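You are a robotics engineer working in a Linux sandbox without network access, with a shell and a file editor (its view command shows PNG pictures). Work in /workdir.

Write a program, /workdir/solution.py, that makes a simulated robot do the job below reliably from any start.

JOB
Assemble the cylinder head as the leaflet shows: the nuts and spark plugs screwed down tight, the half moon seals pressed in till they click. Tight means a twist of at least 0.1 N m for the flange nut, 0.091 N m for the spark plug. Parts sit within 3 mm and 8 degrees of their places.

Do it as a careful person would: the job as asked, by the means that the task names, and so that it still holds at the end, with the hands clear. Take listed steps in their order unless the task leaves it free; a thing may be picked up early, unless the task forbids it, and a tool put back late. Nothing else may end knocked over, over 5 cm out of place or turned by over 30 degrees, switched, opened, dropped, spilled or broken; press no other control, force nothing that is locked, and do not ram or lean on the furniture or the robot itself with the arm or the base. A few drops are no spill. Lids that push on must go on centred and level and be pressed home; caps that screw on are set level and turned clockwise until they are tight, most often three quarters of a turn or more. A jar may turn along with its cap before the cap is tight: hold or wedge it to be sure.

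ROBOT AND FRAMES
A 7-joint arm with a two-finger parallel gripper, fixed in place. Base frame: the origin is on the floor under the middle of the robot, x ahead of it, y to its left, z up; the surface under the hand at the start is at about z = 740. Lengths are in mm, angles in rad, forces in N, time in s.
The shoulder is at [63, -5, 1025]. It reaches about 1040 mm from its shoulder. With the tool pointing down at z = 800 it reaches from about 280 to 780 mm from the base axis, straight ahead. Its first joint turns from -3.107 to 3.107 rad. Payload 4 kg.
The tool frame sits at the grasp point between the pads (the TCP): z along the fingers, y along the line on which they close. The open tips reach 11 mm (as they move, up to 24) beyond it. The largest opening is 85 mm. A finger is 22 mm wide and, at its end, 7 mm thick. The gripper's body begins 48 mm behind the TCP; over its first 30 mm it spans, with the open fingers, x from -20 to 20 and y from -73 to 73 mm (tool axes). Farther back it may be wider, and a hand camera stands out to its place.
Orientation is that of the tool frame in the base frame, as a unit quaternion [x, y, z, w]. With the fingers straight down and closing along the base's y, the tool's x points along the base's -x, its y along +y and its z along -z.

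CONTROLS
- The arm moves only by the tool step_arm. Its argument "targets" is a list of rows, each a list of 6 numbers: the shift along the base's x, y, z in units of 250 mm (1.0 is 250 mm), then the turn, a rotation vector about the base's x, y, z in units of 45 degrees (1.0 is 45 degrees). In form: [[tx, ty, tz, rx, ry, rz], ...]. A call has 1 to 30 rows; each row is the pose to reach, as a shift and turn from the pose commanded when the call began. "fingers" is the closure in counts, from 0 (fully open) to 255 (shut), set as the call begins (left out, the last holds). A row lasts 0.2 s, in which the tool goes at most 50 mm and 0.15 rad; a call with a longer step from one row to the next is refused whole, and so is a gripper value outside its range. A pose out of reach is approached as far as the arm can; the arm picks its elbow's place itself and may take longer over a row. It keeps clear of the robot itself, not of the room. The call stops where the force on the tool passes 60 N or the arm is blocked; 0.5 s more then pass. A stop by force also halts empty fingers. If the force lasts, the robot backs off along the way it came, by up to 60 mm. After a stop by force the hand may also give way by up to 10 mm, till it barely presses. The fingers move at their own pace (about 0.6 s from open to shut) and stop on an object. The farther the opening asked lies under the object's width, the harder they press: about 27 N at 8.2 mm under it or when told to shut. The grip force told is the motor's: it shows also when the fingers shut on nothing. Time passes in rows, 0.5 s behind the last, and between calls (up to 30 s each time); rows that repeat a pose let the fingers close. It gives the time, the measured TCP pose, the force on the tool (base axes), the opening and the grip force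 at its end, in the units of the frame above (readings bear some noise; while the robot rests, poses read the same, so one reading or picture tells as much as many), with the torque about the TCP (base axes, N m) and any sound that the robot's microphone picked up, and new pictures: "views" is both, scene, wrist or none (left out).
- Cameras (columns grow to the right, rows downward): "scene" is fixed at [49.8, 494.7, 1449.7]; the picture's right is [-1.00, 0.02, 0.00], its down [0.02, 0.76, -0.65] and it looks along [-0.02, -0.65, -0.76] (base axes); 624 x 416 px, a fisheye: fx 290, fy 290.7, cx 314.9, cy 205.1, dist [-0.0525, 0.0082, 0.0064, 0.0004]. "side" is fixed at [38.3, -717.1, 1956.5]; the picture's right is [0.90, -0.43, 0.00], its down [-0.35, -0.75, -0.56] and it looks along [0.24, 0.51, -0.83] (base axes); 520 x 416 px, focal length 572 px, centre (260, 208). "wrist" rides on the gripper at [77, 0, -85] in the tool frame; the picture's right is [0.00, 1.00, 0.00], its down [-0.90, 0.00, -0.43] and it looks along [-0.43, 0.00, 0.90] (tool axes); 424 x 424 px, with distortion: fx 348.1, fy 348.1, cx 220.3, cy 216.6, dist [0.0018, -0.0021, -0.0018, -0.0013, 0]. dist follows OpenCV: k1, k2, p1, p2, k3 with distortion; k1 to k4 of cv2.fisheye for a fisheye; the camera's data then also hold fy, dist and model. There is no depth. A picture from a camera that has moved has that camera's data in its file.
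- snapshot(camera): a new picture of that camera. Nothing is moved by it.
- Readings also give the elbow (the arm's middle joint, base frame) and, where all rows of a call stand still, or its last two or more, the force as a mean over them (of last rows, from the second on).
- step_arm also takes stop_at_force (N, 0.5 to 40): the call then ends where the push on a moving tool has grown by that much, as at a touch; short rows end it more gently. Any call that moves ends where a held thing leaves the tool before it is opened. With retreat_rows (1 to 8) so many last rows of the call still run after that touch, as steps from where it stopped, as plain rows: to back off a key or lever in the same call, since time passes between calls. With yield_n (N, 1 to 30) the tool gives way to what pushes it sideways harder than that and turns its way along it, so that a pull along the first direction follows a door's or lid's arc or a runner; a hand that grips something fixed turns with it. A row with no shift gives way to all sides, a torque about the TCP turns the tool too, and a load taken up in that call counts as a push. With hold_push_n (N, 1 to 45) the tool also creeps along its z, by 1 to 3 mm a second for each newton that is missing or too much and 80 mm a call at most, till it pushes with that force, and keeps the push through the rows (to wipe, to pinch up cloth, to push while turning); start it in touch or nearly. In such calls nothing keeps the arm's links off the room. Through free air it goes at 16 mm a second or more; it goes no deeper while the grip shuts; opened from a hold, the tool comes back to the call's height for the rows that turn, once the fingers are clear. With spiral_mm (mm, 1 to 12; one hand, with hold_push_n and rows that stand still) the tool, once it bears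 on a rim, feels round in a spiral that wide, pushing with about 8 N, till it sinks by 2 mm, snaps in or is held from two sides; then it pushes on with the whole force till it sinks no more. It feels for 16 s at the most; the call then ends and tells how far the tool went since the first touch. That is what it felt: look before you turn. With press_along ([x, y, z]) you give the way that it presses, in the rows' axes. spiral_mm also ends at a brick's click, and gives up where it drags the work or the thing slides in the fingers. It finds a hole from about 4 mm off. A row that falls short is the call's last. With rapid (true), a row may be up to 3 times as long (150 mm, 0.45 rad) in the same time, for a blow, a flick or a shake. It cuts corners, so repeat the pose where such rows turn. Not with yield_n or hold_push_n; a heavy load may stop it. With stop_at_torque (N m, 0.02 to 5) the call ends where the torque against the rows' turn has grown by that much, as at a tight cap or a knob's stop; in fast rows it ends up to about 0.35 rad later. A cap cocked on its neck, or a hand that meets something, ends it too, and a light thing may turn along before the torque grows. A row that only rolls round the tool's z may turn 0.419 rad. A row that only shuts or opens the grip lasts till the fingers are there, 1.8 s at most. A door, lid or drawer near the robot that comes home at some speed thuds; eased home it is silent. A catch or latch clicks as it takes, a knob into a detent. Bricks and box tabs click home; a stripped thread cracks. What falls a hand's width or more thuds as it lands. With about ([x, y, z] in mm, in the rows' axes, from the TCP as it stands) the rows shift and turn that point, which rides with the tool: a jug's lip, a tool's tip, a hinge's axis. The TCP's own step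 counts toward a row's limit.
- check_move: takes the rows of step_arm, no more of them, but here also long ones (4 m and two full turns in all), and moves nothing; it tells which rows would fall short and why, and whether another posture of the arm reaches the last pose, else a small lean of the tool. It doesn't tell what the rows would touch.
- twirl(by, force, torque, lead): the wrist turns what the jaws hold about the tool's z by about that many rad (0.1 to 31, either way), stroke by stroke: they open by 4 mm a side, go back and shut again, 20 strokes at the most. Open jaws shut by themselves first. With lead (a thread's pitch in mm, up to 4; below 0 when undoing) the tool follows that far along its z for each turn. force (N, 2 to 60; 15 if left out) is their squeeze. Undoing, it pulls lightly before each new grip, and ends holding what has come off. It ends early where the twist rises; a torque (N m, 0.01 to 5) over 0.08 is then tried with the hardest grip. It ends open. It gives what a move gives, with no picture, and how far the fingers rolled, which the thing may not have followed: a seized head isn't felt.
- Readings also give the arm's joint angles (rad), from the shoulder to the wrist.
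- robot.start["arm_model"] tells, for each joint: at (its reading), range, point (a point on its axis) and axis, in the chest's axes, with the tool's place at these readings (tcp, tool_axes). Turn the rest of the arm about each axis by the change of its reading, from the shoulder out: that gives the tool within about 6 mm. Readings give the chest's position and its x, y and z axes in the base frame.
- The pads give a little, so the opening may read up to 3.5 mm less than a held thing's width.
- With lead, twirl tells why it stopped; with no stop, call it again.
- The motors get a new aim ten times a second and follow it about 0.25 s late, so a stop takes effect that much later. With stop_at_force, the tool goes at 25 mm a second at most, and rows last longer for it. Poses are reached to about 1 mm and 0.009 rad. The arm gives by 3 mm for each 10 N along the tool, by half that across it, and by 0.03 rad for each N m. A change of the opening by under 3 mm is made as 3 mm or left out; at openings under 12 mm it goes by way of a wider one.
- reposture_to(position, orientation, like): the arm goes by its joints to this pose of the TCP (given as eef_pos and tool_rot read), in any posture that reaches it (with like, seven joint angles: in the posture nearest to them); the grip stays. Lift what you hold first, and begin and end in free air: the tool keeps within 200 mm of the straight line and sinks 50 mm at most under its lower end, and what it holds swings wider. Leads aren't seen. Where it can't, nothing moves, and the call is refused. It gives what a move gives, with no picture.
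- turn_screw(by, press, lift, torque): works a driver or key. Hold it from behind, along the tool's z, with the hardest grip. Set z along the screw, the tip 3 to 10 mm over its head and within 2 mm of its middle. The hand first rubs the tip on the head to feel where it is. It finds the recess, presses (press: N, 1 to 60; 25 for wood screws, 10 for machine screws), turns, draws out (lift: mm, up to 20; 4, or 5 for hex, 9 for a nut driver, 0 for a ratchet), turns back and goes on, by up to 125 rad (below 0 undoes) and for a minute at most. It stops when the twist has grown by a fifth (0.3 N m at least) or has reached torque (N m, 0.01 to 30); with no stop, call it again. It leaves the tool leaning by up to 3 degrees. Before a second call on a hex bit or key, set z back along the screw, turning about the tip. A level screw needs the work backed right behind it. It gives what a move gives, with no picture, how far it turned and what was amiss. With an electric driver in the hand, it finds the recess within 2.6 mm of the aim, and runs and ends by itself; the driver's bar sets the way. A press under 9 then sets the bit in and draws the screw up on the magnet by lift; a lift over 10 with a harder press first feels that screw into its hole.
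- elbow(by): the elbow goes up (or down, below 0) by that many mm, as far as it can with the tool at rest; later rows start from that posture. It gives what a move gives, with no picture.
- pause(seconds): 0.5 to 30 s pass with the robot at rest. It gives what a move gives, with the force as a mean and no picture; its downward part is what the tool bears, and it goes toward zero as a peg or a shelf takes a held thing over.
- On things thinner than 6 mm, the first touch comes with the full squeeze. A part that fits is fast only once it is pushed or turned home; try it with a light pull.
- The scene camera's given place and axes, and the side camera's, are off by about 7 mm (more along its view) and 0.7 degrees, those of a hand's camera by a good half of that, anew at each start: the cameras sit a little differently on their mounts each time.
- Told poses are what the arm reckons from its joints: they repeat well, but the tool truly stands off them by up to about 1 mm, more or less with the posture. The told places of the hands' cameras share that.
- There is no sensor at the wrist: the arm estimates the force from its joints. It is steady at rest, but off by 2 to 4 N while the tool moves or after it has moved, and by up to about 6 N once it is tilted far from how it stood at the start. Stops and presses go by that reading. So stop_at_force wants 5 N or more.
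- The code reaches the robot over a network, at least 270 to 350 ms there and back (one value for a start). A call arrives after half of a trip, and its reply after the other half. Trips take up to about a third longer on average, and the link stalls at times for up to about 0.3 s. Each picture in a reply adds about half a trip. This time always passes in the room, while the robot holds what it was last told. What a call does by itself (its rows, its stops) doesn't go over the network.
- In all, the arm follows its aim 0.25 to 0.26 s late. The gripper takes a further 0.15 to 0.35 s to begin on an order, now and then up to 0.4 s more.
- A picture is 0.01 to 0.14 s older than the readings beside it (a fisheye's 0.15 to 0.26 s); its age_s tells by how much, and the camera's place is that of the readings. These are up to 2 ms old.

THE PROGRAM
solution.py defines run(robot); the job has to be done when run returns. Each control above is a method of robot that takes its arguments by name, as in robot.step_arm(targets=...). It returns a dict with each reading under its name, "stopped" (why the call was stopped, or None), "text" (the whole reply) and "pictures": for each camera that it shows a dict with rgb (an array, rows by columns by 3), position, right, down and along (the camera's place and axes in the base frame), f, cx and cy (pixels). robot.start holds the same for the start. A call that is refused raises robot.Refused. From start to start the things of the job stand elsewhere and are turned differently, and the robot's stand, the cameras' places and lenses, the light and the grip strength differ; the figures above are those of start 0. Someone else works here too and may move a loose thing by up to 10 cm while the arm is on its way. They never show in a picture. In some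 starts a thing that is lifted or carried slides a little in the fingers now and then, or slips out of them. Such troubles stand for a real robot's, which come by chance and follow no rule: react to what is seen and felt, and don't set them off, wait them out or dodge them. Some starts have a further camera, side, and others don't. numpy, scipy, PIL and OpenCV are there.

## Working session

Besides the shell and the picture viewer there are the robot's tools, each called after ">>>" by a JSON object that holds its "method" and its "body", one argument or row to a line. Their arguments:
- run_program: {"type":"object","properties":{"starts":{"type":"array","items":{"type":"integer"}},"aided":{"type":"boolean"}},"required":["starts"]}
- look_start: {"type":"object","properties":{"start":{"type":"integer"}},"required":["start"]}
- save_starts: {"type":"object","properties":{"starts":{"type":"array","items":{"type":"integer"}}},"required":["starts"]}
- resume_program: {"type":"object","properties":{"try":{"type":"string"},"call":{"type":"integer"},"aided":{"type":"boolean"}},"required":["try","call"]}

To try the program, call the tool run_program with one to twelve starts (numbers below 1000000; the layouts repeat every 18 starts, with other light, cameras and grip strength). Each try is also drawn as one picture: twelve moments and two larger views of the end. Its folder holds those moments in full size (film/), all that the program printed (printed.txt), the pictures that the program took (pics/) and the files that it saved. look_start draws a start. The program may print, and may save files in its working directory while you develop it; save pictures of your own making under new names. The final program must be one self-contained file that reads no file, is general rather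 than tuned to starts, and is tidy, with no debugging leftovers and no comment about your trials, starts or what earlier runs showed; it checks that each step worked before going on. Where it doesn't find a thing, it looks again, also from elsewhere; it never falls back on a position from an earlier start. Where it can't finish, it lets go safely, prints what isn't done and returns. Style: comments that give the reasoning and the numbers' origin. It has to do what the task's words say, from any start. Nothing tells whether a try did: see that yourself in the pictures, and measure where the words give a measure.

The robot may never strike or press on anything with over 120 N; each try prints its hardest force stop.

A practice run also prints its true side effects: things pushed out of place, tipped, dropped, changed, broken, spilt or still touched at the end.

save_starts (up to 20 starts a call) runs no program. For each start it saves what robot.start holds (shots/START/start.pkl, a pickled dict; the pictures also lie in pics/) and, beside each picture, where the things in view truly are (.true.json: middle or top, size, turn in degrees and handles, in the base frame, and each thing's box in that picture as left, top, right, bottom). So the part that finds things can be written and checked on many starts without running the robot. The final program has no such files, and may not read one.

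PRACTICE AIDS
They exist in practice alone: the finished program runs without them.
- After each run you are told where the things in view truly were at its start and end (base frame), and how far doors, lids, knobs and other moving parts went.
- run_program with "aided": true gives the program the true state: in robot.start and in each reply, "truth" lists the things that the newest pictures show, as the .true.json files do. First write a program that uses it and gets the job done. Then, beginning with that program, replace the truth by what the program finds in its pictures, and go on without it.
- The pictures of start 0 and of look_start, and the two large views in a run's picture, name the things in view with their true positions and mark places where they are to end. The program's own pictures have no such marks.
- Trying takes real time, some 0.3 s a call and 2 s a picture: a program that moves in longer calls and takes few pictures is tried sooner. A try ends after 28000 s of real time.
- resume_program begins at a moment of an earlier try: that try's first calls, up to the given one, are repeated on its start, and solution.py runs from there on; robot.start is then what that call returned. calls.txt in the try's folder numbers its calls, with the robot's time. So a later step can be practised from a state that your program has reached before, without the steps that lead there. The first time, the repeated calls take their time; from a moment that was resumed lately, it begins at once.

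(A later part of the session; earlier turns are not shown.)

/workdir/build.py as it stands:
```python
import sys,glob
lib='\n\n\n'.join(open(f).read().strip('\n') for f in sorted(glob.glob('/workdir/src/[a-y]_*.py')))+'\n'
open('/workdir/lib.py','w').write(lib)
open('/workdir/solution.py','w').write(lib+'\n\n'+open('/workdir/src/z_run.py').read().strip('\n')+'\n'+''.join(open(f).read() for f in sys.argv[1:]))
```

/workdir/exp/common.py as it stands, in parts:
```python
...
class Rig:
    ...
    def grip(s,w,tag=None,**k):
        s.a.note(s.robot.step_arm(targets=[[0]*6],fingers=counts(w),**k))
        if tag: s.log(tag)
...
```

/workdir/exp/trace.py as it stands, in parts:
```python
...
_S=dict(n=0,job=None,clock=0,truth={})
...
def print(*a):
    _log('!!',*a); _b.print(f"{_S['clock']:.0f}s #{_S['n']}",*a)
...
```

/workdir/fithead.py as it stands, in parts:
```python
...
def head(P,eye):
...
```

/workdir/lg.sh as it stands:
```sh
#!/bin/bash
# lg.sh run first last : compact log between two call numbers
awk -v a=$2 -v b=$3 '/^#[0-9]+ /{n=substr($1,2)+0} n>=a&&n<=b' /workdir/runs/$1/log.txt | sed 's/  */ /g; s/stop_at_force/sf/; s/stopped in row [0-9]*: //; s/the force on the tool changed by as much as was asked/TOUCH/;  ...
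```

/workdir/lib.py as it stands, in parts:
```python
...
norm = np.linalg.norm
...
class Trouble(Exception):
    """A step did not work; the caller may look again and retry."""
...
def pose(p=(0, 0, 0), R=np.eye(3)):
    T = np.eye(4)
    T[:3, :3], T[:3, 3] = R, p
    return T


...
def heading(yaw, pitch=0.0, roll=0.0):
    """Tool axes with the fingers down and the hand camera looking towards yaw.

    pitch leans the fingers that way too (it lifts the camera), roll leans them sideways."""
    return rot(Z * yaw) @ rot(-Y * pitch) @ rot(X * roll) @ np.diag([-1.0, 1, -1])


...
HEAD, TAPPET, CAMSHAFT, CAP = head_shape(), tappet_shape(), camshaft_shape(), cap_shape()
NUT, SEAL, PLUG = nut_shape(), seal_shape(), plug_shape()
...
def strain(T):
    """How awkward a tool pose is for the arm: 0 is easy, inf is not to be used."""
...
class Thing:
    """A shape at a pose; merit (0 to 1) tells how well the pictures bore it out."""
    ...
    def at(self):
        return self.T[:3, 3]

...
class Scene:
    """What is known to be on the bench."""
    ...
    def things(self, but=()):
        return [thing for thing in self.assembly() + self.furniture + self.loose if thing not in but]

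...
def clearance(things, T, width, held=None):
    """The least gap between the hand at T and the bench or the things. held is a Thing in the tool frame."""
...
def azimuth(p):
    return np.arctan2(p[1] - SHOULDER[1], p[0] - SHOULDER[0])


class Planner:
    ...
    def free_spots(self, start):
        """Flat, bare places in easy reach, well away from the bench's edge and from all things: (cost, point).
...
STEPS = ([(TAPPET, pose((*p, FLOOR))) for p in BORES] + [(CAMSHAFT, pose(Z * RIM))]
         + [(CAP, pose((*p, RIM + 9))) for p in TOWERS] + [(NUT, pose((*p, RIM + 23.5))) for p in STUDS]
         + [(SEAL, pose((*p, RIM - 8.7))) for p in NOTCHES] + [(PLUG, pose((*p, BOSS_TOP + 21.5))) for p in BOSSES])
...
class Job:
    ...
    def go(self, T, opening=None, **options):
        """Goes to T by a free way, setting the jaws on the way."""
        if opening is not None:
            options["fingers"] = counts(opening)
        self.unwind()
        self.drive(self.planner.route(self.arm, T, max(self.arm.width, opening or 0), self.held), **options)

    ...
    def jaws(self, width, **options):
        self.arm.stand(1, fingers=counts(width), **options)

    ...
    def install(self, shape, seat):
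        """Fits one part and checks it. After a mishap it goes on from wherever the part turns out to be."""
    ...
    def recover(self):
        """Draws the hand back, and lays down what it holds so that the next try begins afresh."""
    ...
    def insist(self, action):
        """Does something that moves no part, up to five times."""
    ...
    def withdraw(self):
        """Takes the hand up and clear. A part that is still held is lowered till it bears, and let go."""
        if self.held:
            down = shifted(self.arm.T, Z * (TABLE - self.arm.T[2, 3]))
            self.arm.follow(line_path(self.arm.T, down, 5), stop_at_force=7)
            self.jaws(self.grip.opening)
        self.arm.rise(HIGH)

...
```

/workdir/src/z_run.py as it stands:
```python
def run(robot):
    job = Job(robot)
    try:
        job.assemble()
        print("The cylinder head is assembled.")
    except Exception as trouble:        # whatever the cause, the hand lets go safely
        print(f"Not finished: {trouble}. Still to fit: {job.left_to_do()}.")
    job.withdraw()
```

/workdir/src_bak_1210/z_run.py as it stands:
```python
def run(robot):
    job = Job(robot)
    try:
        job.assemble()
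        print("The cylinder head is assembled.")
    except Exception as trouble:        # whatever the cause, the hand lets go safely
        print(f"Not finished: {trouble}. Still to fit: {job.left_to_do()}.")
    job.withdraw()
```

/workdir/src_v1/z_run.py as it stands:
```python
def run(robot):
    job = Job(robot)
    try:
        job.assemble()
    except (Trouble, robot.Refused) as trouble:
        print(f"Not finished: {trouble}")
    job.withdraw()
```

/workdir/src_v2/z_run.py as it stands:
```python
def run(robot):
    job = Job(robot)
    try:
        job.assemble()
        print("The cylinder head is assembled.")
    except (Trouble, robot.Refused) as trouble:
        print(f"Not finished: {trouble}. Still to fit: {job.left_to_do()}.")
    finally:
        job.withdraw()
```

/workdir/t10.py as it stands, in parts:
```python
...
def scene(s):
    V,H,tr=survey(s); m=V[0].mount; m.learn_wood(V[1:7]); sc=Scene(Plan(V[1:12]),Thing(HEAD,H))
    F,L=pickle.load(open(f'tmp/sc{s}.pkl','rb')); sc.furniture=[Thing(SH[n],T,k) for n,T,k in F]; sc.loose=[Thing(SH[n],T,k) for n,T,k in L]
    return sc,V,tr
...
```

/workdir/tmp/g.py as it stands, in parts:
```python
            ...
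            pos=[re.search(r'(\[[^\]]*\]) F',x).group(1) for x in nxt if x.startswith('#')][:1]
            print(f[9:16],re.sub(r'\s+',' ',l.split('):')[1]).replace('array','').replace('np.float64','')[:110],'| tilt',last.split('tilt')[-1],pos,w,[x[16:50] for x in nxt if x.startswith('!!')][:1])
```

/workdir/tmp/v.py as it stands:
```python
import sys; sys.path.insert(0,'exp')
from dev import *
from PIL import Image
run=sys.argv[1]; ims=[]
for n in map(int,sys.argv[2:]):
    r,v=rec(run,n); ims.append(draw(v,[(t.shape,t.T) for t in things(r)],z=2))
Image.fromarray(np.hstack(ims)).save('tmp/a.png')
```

```bash
cd /workdir && cat > exp/drill.py <<'EOF'
# ---- development: let go of parts over the bench on purpose, again and again, to practise the recovery
import random as _r
DRILL=[(NUT,5),(SEAL,2),(CAP,2),(TAPPET,2),(PLUG,2)]
_N=dict(drops=0,reserve=[],most=0)
_S['budget']=6000
class _Done(BaseException): pass
_credit=Scene.credit
def _credit2(self,thing,shape):
    if any(norm(thing.at-p)<12 for p in _N['reserve']): return -np.inf
    return _credit(self,thing,shape)
Scene.credit=_credit2
def _carry_drop(self,seat):
    sh=self.held.shape
    if _N['drops']: print('RECOVERED',sh.name)
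    if _N['drops']>=_N['most']: raise _Done
    _N['drops']+=1
    if not _N['reserve']: _N['reserve']=[t.at.copy() for t in self.scene.loose if t.shape is sh]
    spot=_r.choice(self.planner.free_spots(self.arm.T[:3,3]))[1]
    for _ in range(200):
        R=heading(azimuth(spot)+_r.uniform(0,6.3),_r.uniform(-0.7,0.5),_r.uniform(-0.5,0.5))
        T=pose(spot+Z*_r.uniform(70,150),R)
        if strain(T)<2 and clearance(self.scene.things(),T,60,self.held)>20: break
    self.go(T); held=self.held; self.held=None
    self.jaws(self.grip.opening+8)
    self.lost=Thing(sh,self.arm.T@held.T)
    raise Trouble(f"DROPPED {sh.name} from {self.lost.at.round()}")
Job.carry_to=_carry_drop
def _assemble(self):
    self.insist(self.survey); _r.seed(int(self.scene.head.at[0]*1000))
    for shape,n in DRILL:
        _N.update(drops=0,reserve=[],most=n); self.fallen=set()
        try: self.install(shape,next(seat for s,seat in STEPS if s is shape))
        except _Done: self.recover()
        except Stuck as e:
            print('STUCK',e)
            if self.held: self.withdraw(); self.held=None
        self.lost=None
Job.assemble=_assemble
EOF
./py build.py exp/trace.py exp/drill.py
```

```text
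(no output)
```

>>> {"method": "run_program", "body": {
  "starts": [217,218,219,220,221,222],
  "aided": true
}}

```text
start 217: the program ran to its end; ended at 1356 s after 398 calls; force stops 0; side effects: none; picture: runs/053_start217/film.png
truly, at the start (base frame, mm): cylinder head middle [542.0, -174.0, 803.0], turned -71.0 degrees; bucket tappet middle [534.0, 120.0, 761.0], turned -21.0 degrees; bucket tappet middle [515.0, 75.0, 761.0], turned -90.0 degrees; bucket tappet middle [580.0, 145.0, 761.0], turned -90.0 degrees; bucket tappet middle [580.0, 75.0, 761.0], turned -90.0 degrees; camshaft middle [550.0, -435.0, 781.0], turned 0.0 degrees; cam bearing cap middle [426.0, -555.0, 758.0], turned 162.0 degrees; cam bearing cap middle [693.0, -523.0, 756.0], turned -47.0 degrees; flange nut middle [590.0, -529.0, 754.0], turned 135.0 degrees; flange nut middle [386.0, -341.0, 745.0], turned -3.0 degrees; flange nut middle [470.0, -601.0, 747.0], turned -14.0 degrees; flange nut middle [505.0, -663.0, 745.0], turned -143.0 degrees; spark plug middle [440.0, 145.0, 782.0], turned -90.0 degrees; spark plug middle [440.0, 75.0, 782.0], turned -90.0 degrees; half moon seal middle [382.0, 57.0, 749.0], turned 11.0 degrees; half moon seal middle [634.0, 98.0, 758.0], turned 31.0 degrees
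truly, at the end (base frame, mm): cylinder head middle [542.0, -174.0, 803.0], turned -71.0 degrees; bucket tappet middle [534.0, 120.0, 761.0], turned -21.0 degrees; bucket tappet middle [592.0, 309.0, 752.0], turned 15.0 degrees; bucket tappet middle [580.0, 145.0, 761.0], turned -90.0 degrees; bucket tappet middle [580.0, 75.0, 761.0], turned -90.0 degrees; camshaft middle [550.0, -435.0, 781.0], turned 0.0 degrees; cam bearing cap middle [426.0, -555.0, 758.0], turned 162.0 degrees; cam bearing cap middle [461.0, 268.0, 749.0], turned 34.0 degrees; flange nut middle [556.0, 246.0, 745.0], turned -1.0 degrees; flange nut middle [386.0, -341.0, 745.0], turned -3.0 degrees; flange nut middle [470.0, -601.0, 747.0], turned -14.0 degrees; flange nut middle [505.0, -663.0, 745.0], turned -143.0 degrees; spark plug middle [508.0, 75.0, 783.0], turned 37.0 degrees; spark plug middle [440.0, 75.0, 782.0], turned -90.0 degrees; half moon seal middle [652.0, -44.0, 749.0], turned 86.0 degrees; half moon seal middle [634.0, 98.0, 758.0], turned 31.0 degrees
149s #36 Trying again: DROPPED flange nut from [500. 269. 828.].
177s #45 RECOVERED flange nut
180s #47 Trying again: DROPPED flange nut from [512. 272. 800.].
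209s #56 RECOVERED flange nut
216s #58 Trying again: DROPPED flange nut from [662. -31. 869.].
314s #87 RECOVERED flange nut
324s #90 Trying again: DROPPED flange nut from [651. -54. 864.].
383s #109 RECOVERED flange nut
388s #111 Trying again: DROPPED flange nut from [595. 275. 866.].
418s #120 RECOVERED flange nut
492s #143 Trying again: DROPPED half moon seal from [671. -58. 797.].
582s #159 Trying again: the half moon seal is no longer where it was.
671s #187 RECOVERED half moon seal
677s #189 Trying again: DROPPED half moon seal from [679. -66. 835.].
708s #198 RECOVERED half moon seal
769s #219 Trying again: the bearing cap slipped out of the jaws.
811s #231 Trying again: DROPPED bearing cap from [ 413. -262.  855.].
839s #240 RECOVERED bearing cap
849s #243 Trying again: DROPPED bearing cap from [485. 315. 837.].
951s #273 RECOVERED bearing cap
994s #287 Trying again: DROPPED tappet from [572. 313. 839.].
1034s #297 RECOVERED tappet
1038s #299 Trying again: DROPPED tappet from [594. 294. 856.].
1099s #318 RECOVERED tappet
1102s #320 Trying again: the tappet slipped out of the jaws.
1133s #329 Trying again: DROPPED spark plug from [ 433. -273.  818.].
1174s #340 Trying again: the spark plug slipped out of the jaws.
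1240s #360 RECOVERED spark plug
1248s #362 Trying again: DROPPED spark plug from [507. 299. 855.].
1342s #392 RECOVERED spark plug
1354s #397 The cylinder head is assembled.
1356s #398 end

start 218: the program ran to its end; ended at 1206 s after 338 calls; force stops 0; side effects: spark plug broken; picture: runs/053_start218/film.png
truly, at the start (base frame, mm): cylinder head middle [470.0, 350.0, 803.0], turned -83.0 degrees; bucket tappet middle [227.0, 559.0, 761.0], turned 41.0 degrees; bucket tappet middle [276.0, 523.0, 761.0], turned -45.0 degrees; bucket tappet middle [272.0, 619.0, 761.0], turned -45.0 degrees; bucket tappet middle [322.0, 569.0, 761.0], turned -45.0 degrees; camshaft middle [661.0, 187.0, 781.0], turned 45.0 degrees; cam bearing cap middle [738.0, -53.0, 749.0], turned 104.0 degrees; cam bearing cap middle [728.0, 46.0, 758.0], turned -73.0 degrees; flange nut middle [682.0, 119.0, 754.0], turned 134.0 degrees; flange nut middle [597.0, 13.0, 745.0], turned -170.0 degrees; flange nut middle [754.0, 204.0, 754.0], turned -124.0 degrees; flange nut middle [797.0, 3.0, 745.0], turned 76.0 degrees; spark plug middle [173.0, 520.0, 782.0], turned -45.0 degrees; spark plug middle [223.0, 470.0, 782.0], turned -45.0 degrees; half moon seal middle [169.0, 650.0, 749.0], turned 151.0 degrees; half moon seal middle [356.0, 741.0, 749.0], turned 175.0 degrees
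truly, at the end (base frame, mm): cylinder head middle [470.0, 350.0, 803.0], turned -83.0 degrees; bucket tappet middle [227.0, 559.0, 761.0], turned 41.0 degrees; bucket tappet middle [276.0, 523.0, 761.0], turned -45.0 degrees; bucket tappet middle [341.0, 317.0, 752.0], turned -75.0 degrees; bucket tappet middle [322.0, 569.0, 761.0], turned -45.0 degrees; camshaft middle [661.0, 187.0, 781.0], turned 45.0 degrees; cam bearing cap middle [738.0, -53.0, 749.0], turned 104.0 degrees; cam bearing cap middle [629.0, 293.0, 749.0], turned 27.0 degrees; flange nut middle [316.0, 388.0, 745.0], turned -153.0 degrees; flange nut middle [597.0, 13.0, 745.0], turned -170.0 degrees; flange nut middle [754.0, 204.0, 754.0], turned -124.0 degrees; flange nut middle [797.0, 3.0, 745.0], turned 76.0 degrees; spark plug middle [173.0, 520.0, 782.0], turned -45.0 degrees; spark plug middle [-5672.0, -5388.0, -60000.0], turned -45.0 degrees; half moon seal middle [169.0, 650.0, 749.0], turned 151.0 degrees; half moon seal middle [315.0, 435.0, 749.0], turned 149.0 degrees
111s #25 Trying again: DROPPED flange nut from [285. 416. 838.].
195s #55 RECOVERED flange nut
202s #57 Trying again: DROPPED flange nut from [289. 409. 827.].
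229s #66 RECOVERED flange nut
237s #68 Trying again: DROPPED flange nut from [ 79. 635. 835.].
268s #77 RECOVERED flange nut
277s #79 Trying again: DROPPED flange nut from [262. 387. 796.].
309s #90 RECOVERED flange nut
316s #92 Trying again: DROPPED flange nut from [316. 393. 857.].
352s #102 RECOVERED flange nut
421s #125 Trying again: DROPPED half moon seal from [ 79. 581. 821.].
495s #146 RECOVERED half moon seal
503s #149 Trying again: DROPPED half moon seal from [129. 601. 790.].
568s #168 RECOVERED half moon seal
619s #183 Trying again: DROPPED bearing cap from [ 77. 632. 870.].
692s #202 RECOVERED bearing cap
703s #205 Trying again: DROPPED bearing cap from [674.  56. 887.].
730s #214 RECOVERED bearing cap
771s #227 Trying again: DROPPED tappet from [271. 375. 802.].
799s #236 RECOVERED tappet
807s #238 Trying again: DROPPED tappet from [ 59. 616. 863.].
841s #247 RECOVERED tappet
886s #262 Trying again: DROPPED spark plug from [ 70. 579. 839.].
947s #281 RECOVERED spark plug
953s #283 Trying again: DROPPED spark plug from [ 90. 580. 845.].
1200s #337 STUCK no spark plug is to be found
1200s #337 The cylinder head is assembled.
1206s #338 end

start 219: the program ran to its end; ended at 1179 s after 350 calls; force stops 0; side effects: none; picture: runs/053_start219/film.png
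truly, at the start (base frame, mm): cylinder head middle [410.0, -17.0, 803.0], turned -92.0 degrees; bucket tappet middle [405.0, 330.0, 761.0], turned 56.0 degrees; bucket tappet middle [415.0, 260.0, 761.0], turned -92.0 degrees; bucket tappet middle [481.0, 329.0, 761.0], turned -92.0 degrees; bucket tappet middle [468.0, 286.0, 761.0], turned -102.0 degrees; camshaft middle [450.0, -235.0, 781.0], turned 0.0 degrees; cam bearing cap middle [409.0, -447.0, 749.0], turned 140.0 degrees; cam bearing cap middle [396.0, -332.0, 758.0], turned -99.0 degrees; flange nut middle [495.0, -307.0, 754.0], turned 150.0 degrees; flange nut middle [543.0, 66.0, 745.0], turned -79.0 degrees; flange nut middle [338.0, -370.0, 754.0], turned -40.0 degrees; flange nut middle [533.0, -463.0, 745.0], turned -12.0 degrees; spark plug middle [342.0, 332.0, 782.0], turned -92.0 degrees; spark plug middle [340.0, 262.0, 782.0], turned -92.0 degrees; half moon seal middle [422.0, 199.0, 750.0], turned -178.0 degrees; half moon seal middle [275.0, 236.0, 749.0], turned 38.0 degrees
truly, at the end (base frame, mm): cylinder head middle [410.0, -17.0, 803.0], turned -92.0 degrees; bucket tappet middle [405.0, 330.0, 761.0], turned 56.0 degrees; bucket tappet middle [415.0, 260.0, 761.0], turned -92.0 degrees; bucket tappet middle [556.0, 147.0, 752.0], turned 129.0 degrees; bucket tappet middle [468.0, 286.0, 761.0], turned -102.0 degrees; camshaft middle [450.0, -235.0, 781.0], turned 0.0 degrees; cam bearing cap middle [409.0, -447.0, 749.0], turned 140.0 degrees; cam bearing cap middle [557.0, 52.0, 749.0], turned -174.0 degrees; flange nut middle [557.0, -140.0, 745.0], turned 73.0 degrees; flange nut middle [338.0, -370.0, 754.0], turned -40.0 degrees; flange nut middle [533.0, -463.0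, 745.0], turned -12.0 degrees; spark plug middle [342.0, 332.0, 782.0], turned -92.0 degrees; spark plug middle [363.0, 460.0, 774.0], turned -94.0 degrees; half moon seal middle [422.0, 199.0, 750.0], turned -178.0 degrees; half moon seal middle [555.0, -45.0, 749.0], turned 91.0 degrees; tappet board middle [451.0, 294.0, 755.0], turned -92.0 degrees
110s #25 Trying again: DROPPED flange nut from [552. 101. 832.].
136s #34 RECOVERED flange nut
144s #36 Trying again: DROPPED flange nut from [ 577. -104.  813.].
169s #45 RECOVERED flange nut
176s #47 Trying again: DROPPED flange nut from [547.  31. 864.].
207s #56 Trying again: the jaws did not shut on the flange nut as they should.
238s #65 RECOVERED flange nut
246s #67 Trying again: DROPPED flange nut from [ 580. -136.  814.].
275s #76 RECOVERED flange nut
282s #78 Trying again: DROPPED flange nut from [545. -17. 862.].
380s #107 RECOVERED flange nut
416s #120 Trying again: DROPPED half moon seal from [529. 150. 848.].
494s #142 RECOVERED half moon seal
501s #144 Trying again: DROPPED half moon seal from [ 526. -100.  860.].
570s #164 RECOVERED half moon seal
608s #177 Trying again: DROPPED bearing cap from [577.  74. 866.].
737s #203 RECOVERED bearing cap
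745s #205 Trying again: DROPPED bearing cap from [551.  76. 839.].
840s #236 RECOVERED bearing cap
879s #249 Trying again: DROPPED tappet from [460. 449. 863.].
880s #250 Trying again: the arm stopped: out of reach.
911s #258 RECOVERED tappet
918s #260 Trying again: DROPPED tappet from [533. 110. 845.].
951s #269 RECOVERED tappet
986s #282 Trying again: DROPPED spark plug from [391. 493. 858.].
1073s #312 RECOVERED spark plug
1076s #314 Trying again: DROPPED spark plug from [415. 448. 820.].
1167s #344 RECOVERED spark plug
1176s #349 The cylinder head is assembled.
1179s #350 end

start 220: the program ran to its end; ended at 990 s after 285 calls; force stops 0; side effects: cam nut on the floor; picture: runs/053_start220/film.png
truly, at the start (base frame, mm): cylinder head middle [410.0, -382.0, 803.0], turned 64.0 degrees; bucket tappet middle [600.0, -146.0, 761.0], turned -71.0 degrees; bucket tappet middle [555.0, -161.0, 761.0], turned -141.0 degrees; bucket tappet middle [647.0, -193.0, 761.0], turned 86.0 degrees; bucket tappet middle [595.0, -212.0, 761.0], turned -141.0 degrees; camshaft middle [223.0, -555.0, 781.0], turned -45.0 degrees; cam bearing cap middle [131.0, -407.0, 749.0], turned 161.0 degrees; cam bearing cap middle [-33.0, -604.0, 749.0], turned -147.0 degrees; flange nut middle [129.0, -607.0, 754.0], turned -30.0 degrees; flange nut middle [257.0, -687.0, 754.0], turned -1.0 degrees; flange nut middle [245.0, -790.0, 745.0], turned 83.0 degrees; flange nut middle [40.0, -709.0, 745.0], turned 69.0 degrees; spark plug middle [562.0, -59.0, 782.0], turned -141.0 degrees; spark plug middle [508.0, -103.0, 782.0], turned -141.0 degrees; half moon seal middle [458.0, -79.0, 749.0], turned -139.0 degrees; half moon seal middle [750.0, -193.0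, 750.0], turned 153.0 degrees
truly, at the end (base frame, mm): cylinder head middle [410.0, -382.0, 803.0], turned 64.0 degrees; bucket tappet middle [600.0, -146.0, 761.0], turned -71.0 degrees; bucket tappet middle [460.0, -188.0, 752.0], turned -20.0 degrees; bucket tappet middle [647.0, -193.0, 761.0], turned 86.0 degrees; bucket tappet middle [595.0, -212.0, 761.0], turned -141.0 degrees; camshaft middle [223.0, -555.0, 781.0], turned -45.0 degrees; cam bearing cap middle [131.0, -407.0, 749.0], turned 161.0 degrees; cam bearing cap middle [244.0, -357.0, 749.0], turned 88.0 degrees; flange nut middle [129.0, -607.0, 754.0], turned -30.0 degrees; flange nut middle [481.0, -252.0, 5.0], turned 120.0 degrees; flange nut middle [245.0, -790.0, 745.0], turned 83.0 degrees; flange nut middle [40.0, -709.0, 745.0], turned 69.0 degrees; spark plug middle [676.0, 4.0, 774.0], turned -30.0 degrees; spark plug middle [508.0, -103.0, 782.0], turned -141.0 degrees; half moon seal middle [214.0, -439.0, 749.0], turned 67.0 degrees; half moon seal middle [750.0, -193.0, 750.0], turned 153.0 degrees
116s #25 Trying again: DROPPED flange nut from [ 229. -328.  861.].
238s #60 STUCK no flange nut is to be found
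271s #69 Trying again: DROPPED half moon seal from [ 471. -187.  871.].
328s #88 RECOVERED half moon seal
333s #90 Trying again: DROPPED half moon seal from [ 579. -363.  861.].
429s #120 RECOVERED half moon seal
472s #134 Trying again: DROPPED bearing cap from [ 218. -358.  823.].
606s #159 RECOVERED bearing cap
612s #161 Trying again: DROPPED bearing cap from [ 221. -379.  854.].
669s #180 RECOVERED bearing cap
706s #193 Trying again: DROPPED tappet from [ 527. -409.  818.].
738s #202 RECOVERED tappet
744s #204 Trying again: DROPPED tappet from [ 457. -183.  861.].
778s #213 RECOVERED tappet
814s #226 Trying again: DROPPED spark plug from [654. -10. 825.].
878s #246 RECOVERED spark plug
884s #248 Trying again: DROPPED spark plug from [688. -41. 826.].
979s #279 RECOVERED spark plug
988s #284 The cylinder head is assembled.
990s #285 end

start 221: the program ran to its end; ended at 1741 s after 436 calls; force stops 0; side effects: none; picture: runs/053_start221/film.png
truly, at the start (base frame, mm): cylinder head middle [358.0, -60.0, 803.0], turned -97.0 degrees; bucket tappet middle [365.0, 245.0, 761.0], turned -90.0 degrees; bucket tappet middle [370.0, 191.0, 761.0], turned 26.0 degrees; bucket tappet middle [430.0, 245.0, 761.0], turned -90.0 degrees; bucket tappet middle [430.0, 175.0, 761.0], turned -90.0 degrees; camshaft middle [400.0, -335.0, 781.0], turned 0.0 degrees; cam bearing cap middle [290.0, -569.0, 749.0], turned 7.0 degrees; cam bearing cap middle [494.0, -424.0, 758.0], turned -30.0 degrees; flange nut middle [435.0, -431.0, 754.0], turned 78.0 degrees; flange nut middle [512.0, -175.0, 745.0], turned -156.0 degrees; flange nut middle [553.0, -513.0, 745.0], turned -66.0 degrees; flange nut middle [407.0, -551.0, 745.0], turned -136.0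 degrees; spark plug middle [290.0, 245.0, 782.0], turned -90.0 degrees; spark plug middle [290.0, 175.0, 782.0], turned -90.0 degrees; half moon seal middle [216.0, 234.0, 749.0], turned 180.0 degrees; half moon seal middle [570.0, 147.0, 749.0], turned -15.0 degrees
truly, at the end (base frame, mm): cylinder head middle [358.0, -60.0, 803.0], turned -97.0 degrees; bucket tappet middle [365.0, 245.0, 761.0], turned -90.0 degrees; bucket tappet middle [370.0, 191.0, 761.0], turned 26.0 degrees; bucket tappet middle [508.0, -92.0, 752.0], turned -48.0 degrees; bucket tappet middle [430.0, 175.0, 761.0], turned -90.0 degrees; camshaft middle [400.0, -335.0, 781.0], turned 0.0 degrees; cam bearing cap middle [290.0, -569.0, 749.0], turned 7.0 degrees; cam bearing cap middle [339.0, -427.0, 758.0], turned 124.0 degrees; flange nut middle [435.0, -431.0, 754.0], turned 78.0 degrees; flange nut middle [484.0, -237.0, 745.0], turned 61.0 degrees; flange nut middle [553.0, -513.0, 745.0], turned -66.0 degrees; flange nut middle [407.0, -551.0, 745.0], turned -136.0 degrees; spark plug middle [290.0, 245.0, 782.0], turned -90.0 degrees; spark plug middle [508.0, -165.0, 774.0], turned -110.0 degrees; half moon seal middle [216.0, 234.0, 749.0], turned 180.0 degrees; half moon seal middle [457.0, -1.0, 749.0], turned -9.0 degrees
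113s #25 Trying again: DROPPED flange nut from [ 489. -139.  848.].
136s #34 RECOVERED flange nut
145s #37 Trying again: DROPPED flange nut from [ 485. -197.  830.].
229s #68 RECOVERED flange nut
237s #70 Trying again: DROPPED flange nut from [508.  16. 818.].
322s #100 RECOVERED flange nut
328s #102 Trying again: DROPPED flange nut from [ 341. -427.  820.].
358s #112 RECOVERED flange nut
363s #114 Trying again: DROPPED flange nut from [ 333. -408.  864.].
389s #123 RECOVERED flange nut
466s #149 Trying again: DROPPED half moon seal from [504.  -5. 832.].
484s #154 Trying again: a half moon seal lies where the hand can't get at it.
521s #157 Trying again: a half moon seal lies where the hand can't get at it.
728s #204 Trying again: a half moon seal lies where the hand can't get at it.
766s #207 Trying again: a half moon seal lies where the hand can't get at it.
803s #210 Trying again: a half moon seal lies where the hand can't get at it.
840s #213 Trying again: a half moon seal lies where the hand can't get at it.
877s #216 Trying again: a half moon seal lies where the hand can't get at it.
914s #219 Trying again: a half moon seal lies where the hand can't get at it.
951s #222 Trying again: a half moon seal lies where the hand can't get at it.
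988s #225 Trying again: a half moon seal lies where the hand can't get at it.
1025s #228 Trying again: a half moon seal lies where the hand can't get at it.
1056s #229 STUCK the half moon seal could not be fitted
1086s #237 Trying again: DROPPED bearing cap from [506. -40. 841.].
1257s #285 RECOVERED bearing cap
1265s #287 Trying again: DROPPED bearing cap from [514. -74. 875.].
1360s #317 RECOVERED bearing cap
1396s #330 Trying again: DROPPED tappet from [403. 348. 809.].
1464s #350 RECOVERED tappet
1468s #352 Trying again: DROPPED tappet from [615. 141. 791.].
1549s #374 RECOVERED tappet
1584s #387 Trying again: DROPPED spark plug from [439. 375. 796.].
1652s #407 RECOVERED spark plug
1657s #409 Trying again: DROPPED spark plug from [614. 192. 851.].
1726s #430 RECOVERED spark plug
1739s #435 The cylinder head is assembled.
1741s #436 end

start 222: the program ran to its end; ended at 1311 s after 380 calls; force stops 0; side effects: none; picture: runs/053_start222/film.png
truly, at the start (base frame, mm): cylinder head middle [486.0, 321.0, 803.0], turned -45.0 degrees; bucket tappet middle [191.0, 537.0, 761.0], turned -45.0 degrees; bucket tappet middle [221.0, 504.0, 761.0], turned -145.0 degrees; bucket tappet middle [237.0, 583.0, 761.0], turned -45.0 degrees; bucket tappet middle [278.0, 548.0, 761.0], turned 56.0 degrees; camshaft middle [626.0, 152.0, 781.0], turned 45.0 degrees; cam bearing cap middle [837.0, 119.0, 754.0], turned -126.0 degrees; cam bearing cap middle [791.0, 160.0, 758.0], turned 137.0 degrees; flange nut middle [629.0, 82.0, 754.0], turned -54.0 degrees; flange nut middle [599.0, -56.0, 745.0], turned -34.0 degrees; flange nut middle [469.0, 55.0, 745.0], turned -19.0 degrees; flange nut middle [752.0, 81.0, 754.0], turned -2.0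 degrees; spark plug middle [138.0, 484.0, 782.0], turned -45.0 degrees; spark plug middle [187.0, 435.0, 782.0], turned -45.0 degrees; half moon seal middle [338.0, 717.0, 749.0], turned 164.0 degrees; half moon seal middle [150.0, 383.0, 749.0], turned 64.0 degrees
truly, at the end (base frame, mm): cylinder head middle [486.0, 321.0, 803.0], turned -45.0 degrees; bucket tappet middle [340.0, 268.0, 752.0], turned 108.0 degrees; bucket tappet middle [221.0, 504.0, 761.0], turned -145.0 degrees; bucket tappet middle [237.0, 583.0, 761.0], turned -45.0 degrees; bucket tappet middle [278.0, 548.0, 761.0], turned 56.0 degrees; camshaft middle [626.0, 152.0, 781.0], turned 45.0 degrees; cam bearing cap middle [268.0, 341.0, 749.0], turned -121.0 degrees; cam bearing cap middle [791.0, 160.0, 758.0], turned 137.0 degrees; flange nut middle [599.0, -56.0, 745.0], turned -34.0 degrees; flange nut middle [469.0, 55.0, 745.0], turned -19.0 degrees; flange nut middle [388.0, 220.0, 745.0], turned 64.0 degrees; spark plug middle [138.0, 484.0, 782.0], turned -45.0 degrees; spark plug middle [292.0, 413.0, 774.0], turned 31.0 degrees; half moon seal middle [460.0, 148.0, 749.0], turned 110.0 degrees; half moon seal middle [150.0, 383.0, 749.0], turned 64.0 degrees; tappet board middle [240.0, 537.0, 755.0], turned -45.0 degrees
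116s #26 Trying again: DROPPED flange nut from [299. 311. 830.].
149s #36 RECOVERED flange nut
157s #38 Trying again: DROPPED flange nut from [301. 417. 817.].
191s #48 RECOVERED flange nut
199s #50 Trying again: DROPPED flange nut from [285. 410. 853.].
230s #59 RECOVERED flange nut
235s #61 Trying again: DROPPED flange nut from [302. 320. 791.].
264s #70 RECOVERED flange nut
274s #73 Trying again: DROPPED flange nut from [366. 260. 859.].
307s #83 RECOVERED flange nut
438s #116 Trying again: DROPPED half moon seal from [240. 357. 803.].
536s #137 RECOVERED half moon seal
544s #139 Trying again: DROPPED half moon seal from [339. 270. 837.].
644s #170 RECOVERED half moon seal
718s #194 Trying again: DROPPED bearing cap from [361. 275. 872.].
776s #213 RECOVERED bearing cap
787s #216 Trying again: DROPPED bearing cap from [269. 385. 807.].
875s #245 RECOVERED bearing cap
915s #258 Trying again: DROPPED tappet from [295. 422. 844.].
985s #277 RECOVERED tappet
993s #279 Trying again: DROPPED tappet from [427. 199. 839.].
1065s #299 RECOVERED tappet
1103s #312 Trying again: DROPPED spark plug from [107. 627. 861.].
1200s #342 RECOVERED spark plug
1206s #344 Trying again: DROPPED spark plug from [ 76. 605. 825.].
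1296s #374 RECOVERED spark plug
1308s #379 The cylinder head is assembled.
1310s #380 end
```

```bash
cd /workdir && cat runs/053_start*/printed.txt | grep -c DROPPED; ./lg.sh 053_start221 149 158 250; ./py tmp/v.py 053_start221 152 153
```

```text
73
#149 466s jaws<_carry_drop<set_in 1 {'fingers': 156} [-72.7 112.9 91.2] F [0.1 -1.1 -0.9] w 33.3 mean force: [-1.0, -0.01, -0.92] heard: thud
!! Trying again: DROPPED half moon seal from [504. -5. 832.].
#150 468s recover<_assemble 3 [-86. 117.1 118.3] F [-1. -1.2 -0.6] w 33.3 
#151 471s go<look<search_near 12 [-66.8 179.3 217.6] F [0.5 0.3 -0.4] w 85.1 PIC
#152 476s go<look<search_near 17 [-132.7 85.1 217.9] F [0.6 0.3 -0.6] w 85.1 PIC
 scan: half moon seal [457.3 -1.1 748. 179.1 0.7 171.1] m0.68 TRUE d=[-0.3 0.1 1.] yaw -9.0 tilt 180
 seek: True
#153 480s go<look<look_closely 4 [-119.4 57.6 118.3] F [-0.2 -0.7 -0.7] w 85.1 PIC
#154 484s go<look<look_closely 17 [-75.7 90.2 125.6] F [-0.7 0.5 -0.8] w 85.1 PIC
 puzzle_out: [457.25 -1.15 748.05] half moon seal [457.2 -1.4 748.2 179.1 1. 171.6] m0.64 TRUE d=[-0.2 0.4 0.8] yaw -9.0 tilt 180
 review: was half moon seal [457.3 -1.1 748. 179.1 0.7 171.1] m0.68 TRUE d=[-0.3 0.1 1.] yaw -9.0 tilt 180 
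 now half moon seal [457.3 -1.3 749. 179.5 1.1 171.7] m0.64 TRUE d=[-0.3 0.3 0.] yaw -9.0 tilt 180
 direct: None
 restaging: None
 dragging: None
!! Trying again: a half moon seal lies where the hand can't get at it.
#155 516s recover<_assemble 2 [-75.9 89.4 156.3] F [-0.3 -0.2 -0.9] w 85.1 
#156 517s go<look<look_closely 2 [-76.4 90.9 127.1] F [-0.4 0. -0.7] w 85.1 PIC
#157 521s go<look<look_closely 17 [-119.2 57.7 119.6] F [-1. -1.5 -0.5] w 85.1 PIC
 puzzle_out: [457.26 -1.33 749.] half moon seal [457.5 -0.7 749.5 -178.3 3.4 172.5] m0.67 TRUE d=[-0.5 -0.3 -0.5] yaw -9.0 tilt 180
 review: was half moon seal [457.3 -1.3 749. 179.5 1.1 171.7] m0.64 TRUE d=[-0.3 0.3 0.] yaw -9.0 tilt 180 
 now half moon seal [457.5 -0.7 749.6 -178.3 3.4 172.5] m0.67 TRUE d=[-0.5 -0.3 -0.6] yaw -9.0 tilt 180
 direct: None
 restaging: None
 dragging: None
!! Trying again: a half moon seal lies where the hand can't get at it.
#158 553s recover<_assemble 2 [-125. 56.9 149.1] F [-1. -0.3 -1.1] w 85.1 
```

View /workdir/tmp/a.png

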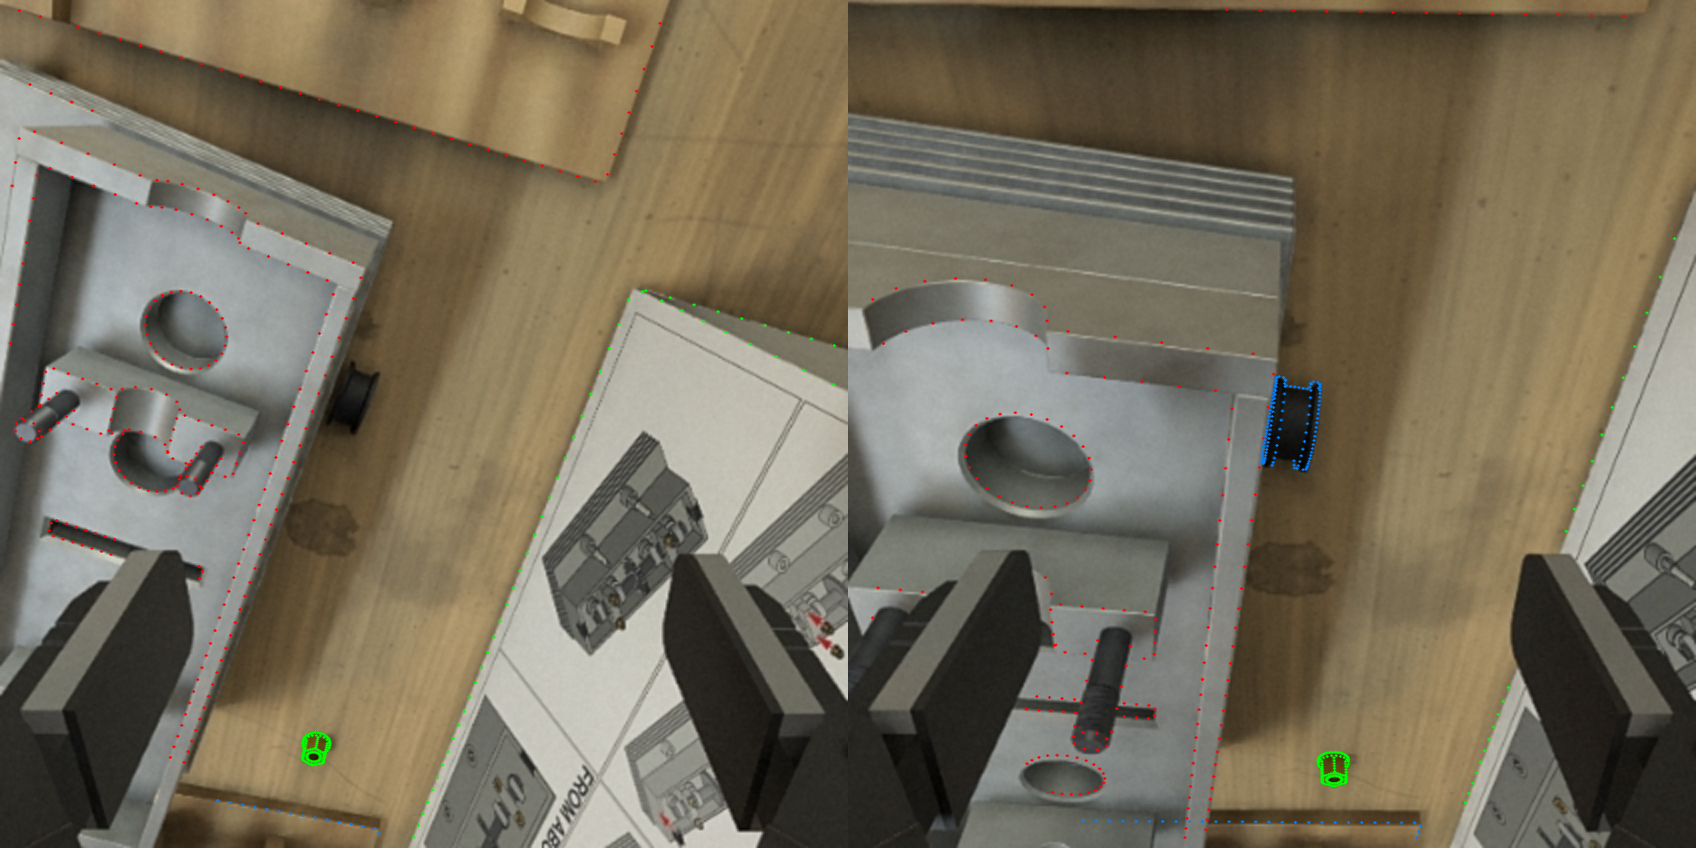

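```bash
cd /workdir && for s in 217 218 219 221 222; do echo "== $s"; grep -E "now flange nut|restaging|!!|now None" runs/053_start$s/log.txt | awk '/half moon/{exit} {print}' | sed 's/np.float64//g' | cut -c1-190; done
```

```text
== 217
       now flange nut [ 590.8 -528.1  754.5    0.     0.    44.2] m0.54 TRUE d=[-0.8 -0.9 -0.5] yaw 135.0 tilt 0
   restaging (0.1s cpu): (array([  -7.1,    0. ,   22.2, -173. ,   -4. ,  -60.2]), 26, (0.971744280299569), array([ 0.85, -0.14, 28.49,  0.  ]))
       now flange nut [ 459.9 -331.6  745.5    0.     0.    -5.9] m0.52 TRUE d=[ 0.1 -1.4 -0.5] yaw 141.0 tilt 0
!! Trying again: DROPPED flange nut from [500. 269. 828.].
       now flange nut [480.5 270.8 745.5  -0.   -0.   -7.4] m0.54 TRUE d=[ 0.5 -0.8 -0.5] yaw 142.0 tilt 0
!! RECOVERED flange nut
!! Trying again: DROPPED flange nut from [512. 272. 800.].
       now flange nut [521.8 280.7 745.5  -0.    0.   54.7] m0.57 TRUE d=[ 0.2 -0.7 -0.5] yaw 144.0 tilt 0
!! RECOVERED flange nut
!! Trying again: DROPPED flange nut from [662. -31. 869.].
       now flange nut [ 707.7  -36.4  745.7 -179.    -1.4   29.7] m0.56 TRUE d=[ 0.3 -1.6 -0.7] yaw 120.0 tilt 180
   restaging (6.1s cpu): (array([  -7. ,    0. ,   21.9,    0. ,    1. , -180. ]), 26, (5.790515646119383), array([13.04, -1.05, 26.26,  2.11]))
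       now flange nut [602.3 247.2 748.1  96.   -3.3  21.6] m0.51 TRUE d=[ 0.7 -0.2 -1.1] yaw -156.0 tilt 96
   restaging (0.4s cpu): (array([   6.1,   -0. ,   22.3, -119.4,  -26.7,  -75.8]), (26.795283069494612), (1.7066954827867855), array([ 4.2 , -1.05, 24.27,  0.07]))
       now flange nut [603.8 243.7 745.5  -0.   -0.  -18.5] m0.39 TRUE d=[ 0.2 -0.7 -0.5] yaw 177.0 tilt 0
!! RECOVERED flange nut
!! Trying again: DROPPED flange nut from [651. -54. 864.].
       now flange nut [655.3 -36.9 747.6 102.8  -0.  -36.5] m0.56 TRUE d=[-0.3 -1.1  0.4] yaw -127.0 tilt 103
   restaging (0.6s cpu): (array([ -5. ,   0. ,  19.6, -75.3,  29.2, -82.7]), (26.79528306949461), (0.9385886026808816), array([ 6.35, -1.05, 24.27,  0.75]))
       now flange nut [601.3 250.  745.5   0.    0.   26. ] m0.46 TRUE d=[ 0.7 -1.  -0.5] yaw 117.0 tilt 0
!! RECOVERED flange nut
!! Trying again: DROPPED flange nut from [595. 275. 866.].
       now flange nut [572.3 289.9 745.5  -0.    0.   -2.5] m0.45 TRUE d=[ 0.7  0.1 -0.5] yaw 30.0 tilt 0
!! RECOVERED flange nut
   restaging (0.2s cpu): (array([ -2.9,  -0. ,  24.4, 180. ,   8. ,  -0. ]), (44.8), (0.5199007259255376), array([ 1.33,  0.14, 32.47,  0.  ]))
== 218
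       now flange nut [681.5 118.7 754.5  -0.    0.   43.7] m0.69 TRUE d=[ 0.5  0.3 -0.5] yaw 134.0 tilt 0
!! Trying again: DROPPED flange nut from [285. 416. 838.].
       now flange nut [283.4 431.1 748.1  96.1  -0.5  37.2] m0.60 TRUE d=[-0.4  0.9 -0.1] yaw 124.0 tilt 103
   restaging (0.4s cpu): (array([ -7. ,  -0. ,  20.7, -90. ,   0.5,   0. ]), 20, (2.8664749993136445), array([ 9.13,  0.  , 29.25,  1.57]))
       now flange nut [294.2 364.  747.6 102.5   0.4  56.6] m0.72 TRUE d=[-0.2 -0.   0.4] yaw 146.0 tilt 103
   restaging (0.5s cpu): (array([ -5. ,  -0. ,  21.9, -84.8, -29.9, -92.6]), (26.795283069494612), (1.2833924138693418), array([ 5.51, -1.05, 24.65,  0.6 ]))
       now flange nut [ 98.2 604.4 745.5   0.    0.    7.1] m0.72 TRUE d=[-0.2 -0.4 -0.5] yaw -23.0 tilt 0
!! RECOVERED flange nut
!! Trying again: DROPPED flange nut from [289. 409. 827.].
       now flange nut [286.7 406.9 745.5  -0.    0.    3. ] m0.72 TRUE d=[ 0.3  0.1 -0.5] yaw 34.0 tilt 0
!! RECOVERED flange nut
!! Trying again: DROPPED flange nut from [ 79. 635. 835.].
       now flange nut [ 83.3 660.6 745.5   0.    0.   42.8] m0.71 TRUE d=[-0.3  0.4 -0.5] yaw 73.0 tilt 0
!! RECOVERED flange nut
!! Trying again: DROPPED flange nut from [262. 387. 796.].
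       now flange nut [253.3 385.6 745.5   0.    0.   47.7] m0.69 TRUE d=[-0.3  0.4 -0.5] yaw -42.0 tilt 0
!! RECOVERED flange nut
!! Trying again: DROPPED flange nut from [316. 393. 857.].
       now flange nut [328.  411.1 745.5  -0.    0.    5.1] m0.70 TRUE d=[-0.  -0.1 -0.5] yaw 155.0 tilt 0
!! RECOVERED flange nut
   restaging (0.1s cpu): (array([  -4.3,   -0. ,   19.4, -164. ,    0. ,  -90. ]), (25.0), (0.6598271793298846), array([ 1.46, -0.28, 29.05,  0.  ]))
== 219
       now flange nut [543.8  65.7 745.5  -0.    0.    9.7] m0.59 TRUE d=[-0.8  0.3 -0.5] yaw -79.0 tilt 0
!! Trying again: DROPPED flange nut from [552. 101. 832.].
       now flange nut [546.9  98.8 745.5  -0.    0.   11. ] m0.62 TRUE d=[ 0.1  0.2 -0.5] yaw -79.0 tilt 0
!! RECOVERED flange nut
!! Trying again: DROPPED flange nut from [ 577. -104.  813.].
       now flange nut [ 581.  -134.4  745.5    0.     0.    14.7] m0.62 TRUE d=[ 0.   0.4 -0.5] yaw 45.0 tilt 0
!! RECOVERED flange nut
!! Trying again: DROPPED flange nut from [547.  31. 864.].
       now flange nut [532.8  10.7 745.5   0.    0.   43.6] m0.65 TRUE d=[ 0.2  0.3 -0.5] yaw 133.0 tilt 0
!! Trying again: the jaws did not shut on the flange nut as they should.
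       now None
       now flange nut [563.9  89.1 745.5   0.    0.   42.8] m0.59 TRUE d=[-0.9  0.9 -0.5] yaw 133.0 tilt 0
!! RECOVERED flange nut
!! Trying again: DROPPED flange nut from [ 580. -136.  814.].
       now flange nut [ 578.9 -123.7  745.5    0.     0.    40.3] m0.61 TRUE d=[ 0.1  0.7 -0.5] yaw -109.0 tilt 0
!! RECOVERED flange nut
!! Trying again: DROPPED flange nut from [545. -17. 862.].
       now flange nut [ 505.2  -24.   745.6 -179.5   -0.3  109. ] m0.64 TRUE d=[-0.2  0.  -0.6] yaw 23.0 tilt 180
   restaging (0.5s cpu): (array([  -7.1,    0. ,   24.1,   -6.4,   -3.7, -119.8]), 26, (4.665232385936466), array([12.28, -1.05, 27.29,  1.97]))
       now flange nut [ 557.2 -136.5  748.1   94.1   10.7  -14. ] m0.59 TRUE d=[-0.2  0.5 -0.1] yaw -22.0 tilt 93
   restaging (0.6s cpu): (array([ -5. ,   0. ,  19.3, -85.4, -29.9, -92.3]), 26, (0.7974102015611013), array([ 5.61, -1.05, 24.27,  0.59]))
       now flange nut [ 557.2 -136.3  745.5    0.     0.    22.8] m0.64 TRUE d=[-0.2  0.3 -0.5] yaw 52.0 tilt 0
!! RECOVERED flange nut
== 221
       now flange nut [ 512.3 -175.4  745.5   -0.     0.    -6. ] m0.75 TRUE d=[-0.3  0.4 -0.5] yaw -156.0 tilt 0
!! Trying again: DROPPED flange nut from [ 489. -139.  848.].
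       now flange nut [ 492.1 -140.7  745.5    0.     0.    57. ] m0.65 TRUE d=[-0.1  0.7 -0.5] yaw -33.0 tilt 0
!! RECOVERED flange nut
!! Trying again: DROPPED flange nut from [ 485. -197.  830.].
       now flange nut [ 484.9 -213.   748.    96.    -7.   173.3] m0.67 TRUE d=[ 0.1 -0.  -1. ] yaw 177.0 tilt 96
   restaging (0.2s cpu): (array([  0. ,  -0. ,  20.8, -90. ,   7.1, 180. ]), 24, (2.062327207649346), array([ 9.11,  0.14, 28.77,  1.57]))
       now flange nut [ 484.  -235.   748.    95.6   -8.   149.6] m0.65 TRUE d=[-0.  0. -1.] yaw 153.0 tilt 96
   restaging (0.5s cpu): (array([   6.1,   -0. ,   21.9, -119.9,   26.6, -104.4]), 26, (1.5462639862699847), array([ 4.19, -1.05, 24.27,  0.06]))
       now flange nut [ 338.2 -429.6  754.5    0.     0.    14. ] m0.69 TRUE d=[-0.2  0.6 -0.5] yaw 104.0 tilt 0
!! RECOVERED flange nut
!! Trying again: DROPPED flange nut from [508.  16. 818.].
       now flange nut [508.1  20.5 747.8 100.    1.4 -57.7] m0.64 TRUE d=[-0.1  0.5 -0.8] yaw 116.0 tilt 101
   restaging (0.2s cpu): (array([  7. ,   0. ,  23.6, -90. ,  22.6,   0. ]), 24, (3.7595317857570594), array([ 9.11,  0.1 , 32.5 ,  1.57]))
       now flange nut [ 509.5 -239.2  748.    96.1    7.3  -31.1] m0.69 TRUE d=[-0.5  0.2 -1. ] yaw 145.0 tilt 96
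   restaging (0.5s cpu): (array([ -5. ,   0. ,  22.1, -92.2, -30. , -88.9]), 26, (1.4023634117818518), array([ 4.88, -1.05, 24.27,  0.49]))
       now flange nut [ 338.5 -429.8  754.5    0.     0.    54.8] m0.71 TRUE d=[-0.5  0.8 -0.5] yaw -35.0 tilt 0
!! RECOVERED flange nut
!! Trying again: DROPPED flange nut from [ 341. -427.  820.].
       now flange nut [ 342.1 -427.   754.5    0.     0.    28.2] m0.72 TRUE d=[-0.1 -0.  -0.5] yaw 119.0 tilt 0
!! RECOVERED flange nut
!! Trying again: DROPPED flange nut from [ 333. -408.  864.].
       now flange nut [ 328.9 -407.9  754.5   -0.     0.    44.4] m0.71 TRUE d=[ 0.1 -0.1 -0.5] yaw 14.0 tilt 0
!! RECOVERED flange nut
   restaging (0.2s cpu): (array([  3.4,   0. ,  21. , -36.9,   0. , -90. ]), (25.0), (1.668314052829684), array([10.86, -1.05, 24.26,  1.45]))
== 222
       now flange nut [751.4  81.6 754.5   0.    0.   28.8] m0.68 TRUE d=[ 0.6 -0.6 -0.5] yaw -2.0 tilt 0
!! Trying again: DROPPED flange nut from [299. 311. 830.].
       now flange nut [353.3 281.9 745.5   0.    0.   50.4] m0.70 TRUE d=[-0.3  0.1 -0.5] yaw -39.0 tilt 0
!! RECOVERED flange nut
!! Trying again: DROPPED flange nut from [301. 417. 817.].
       now flange nut [310.4 419.3 745.5   0.   -0.   31.7] m0.72 TRUE d=[-0.4  0.7 -0.5] yaw 62.0 tilt 0
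!! RECOVERED flange nut
!! Trying again: DROPPED flange nut from [285. 410. 853.].
       now flange nut [278.3 410.2 745.5  -0.    0.   -3.6] m0.72 TRUE d=[-0.3 -0.2 -0.5] yaw -153.0 tilt 0
!! RECOVERED flange nut
!! Trying again: DROPPED flange nut from [302. 320. 791.].
       now flange nut [309.4 323.2 745.5  -0.    0.   19.9] m0.68 TRUE d=[-0.4 -0.2 -0.5] yaw -130.0 tilt 0
!! RECOVERED flange nut
!! Trying again: DROPPED flange nut from [366. 260. 859.].
       now flange nut [367.7 255.2 745.5   0.    0.   26.4] m0.64 TRUE d=[ 0.3  0.8 -0.5] yaw 56.0 tilt 0
!! RECOVERED flange nut
   restaging (0.1s cpu): (array([   3.9,   -0. ,   19.8, -172. ,    0. ,  -90. ]), (25.0), (0.6244062839228453), array([ 1.4 , -0.14, 28.26,  0.  ]))
   restaging (0.4s cpu): (array([  -4.1,    0. ,   18.5, -171.7,    0. ,  -90. ]), (25.0), (0.6867725911713733), array([ 1.46, -0.14, 28.26,  0.01]))
```

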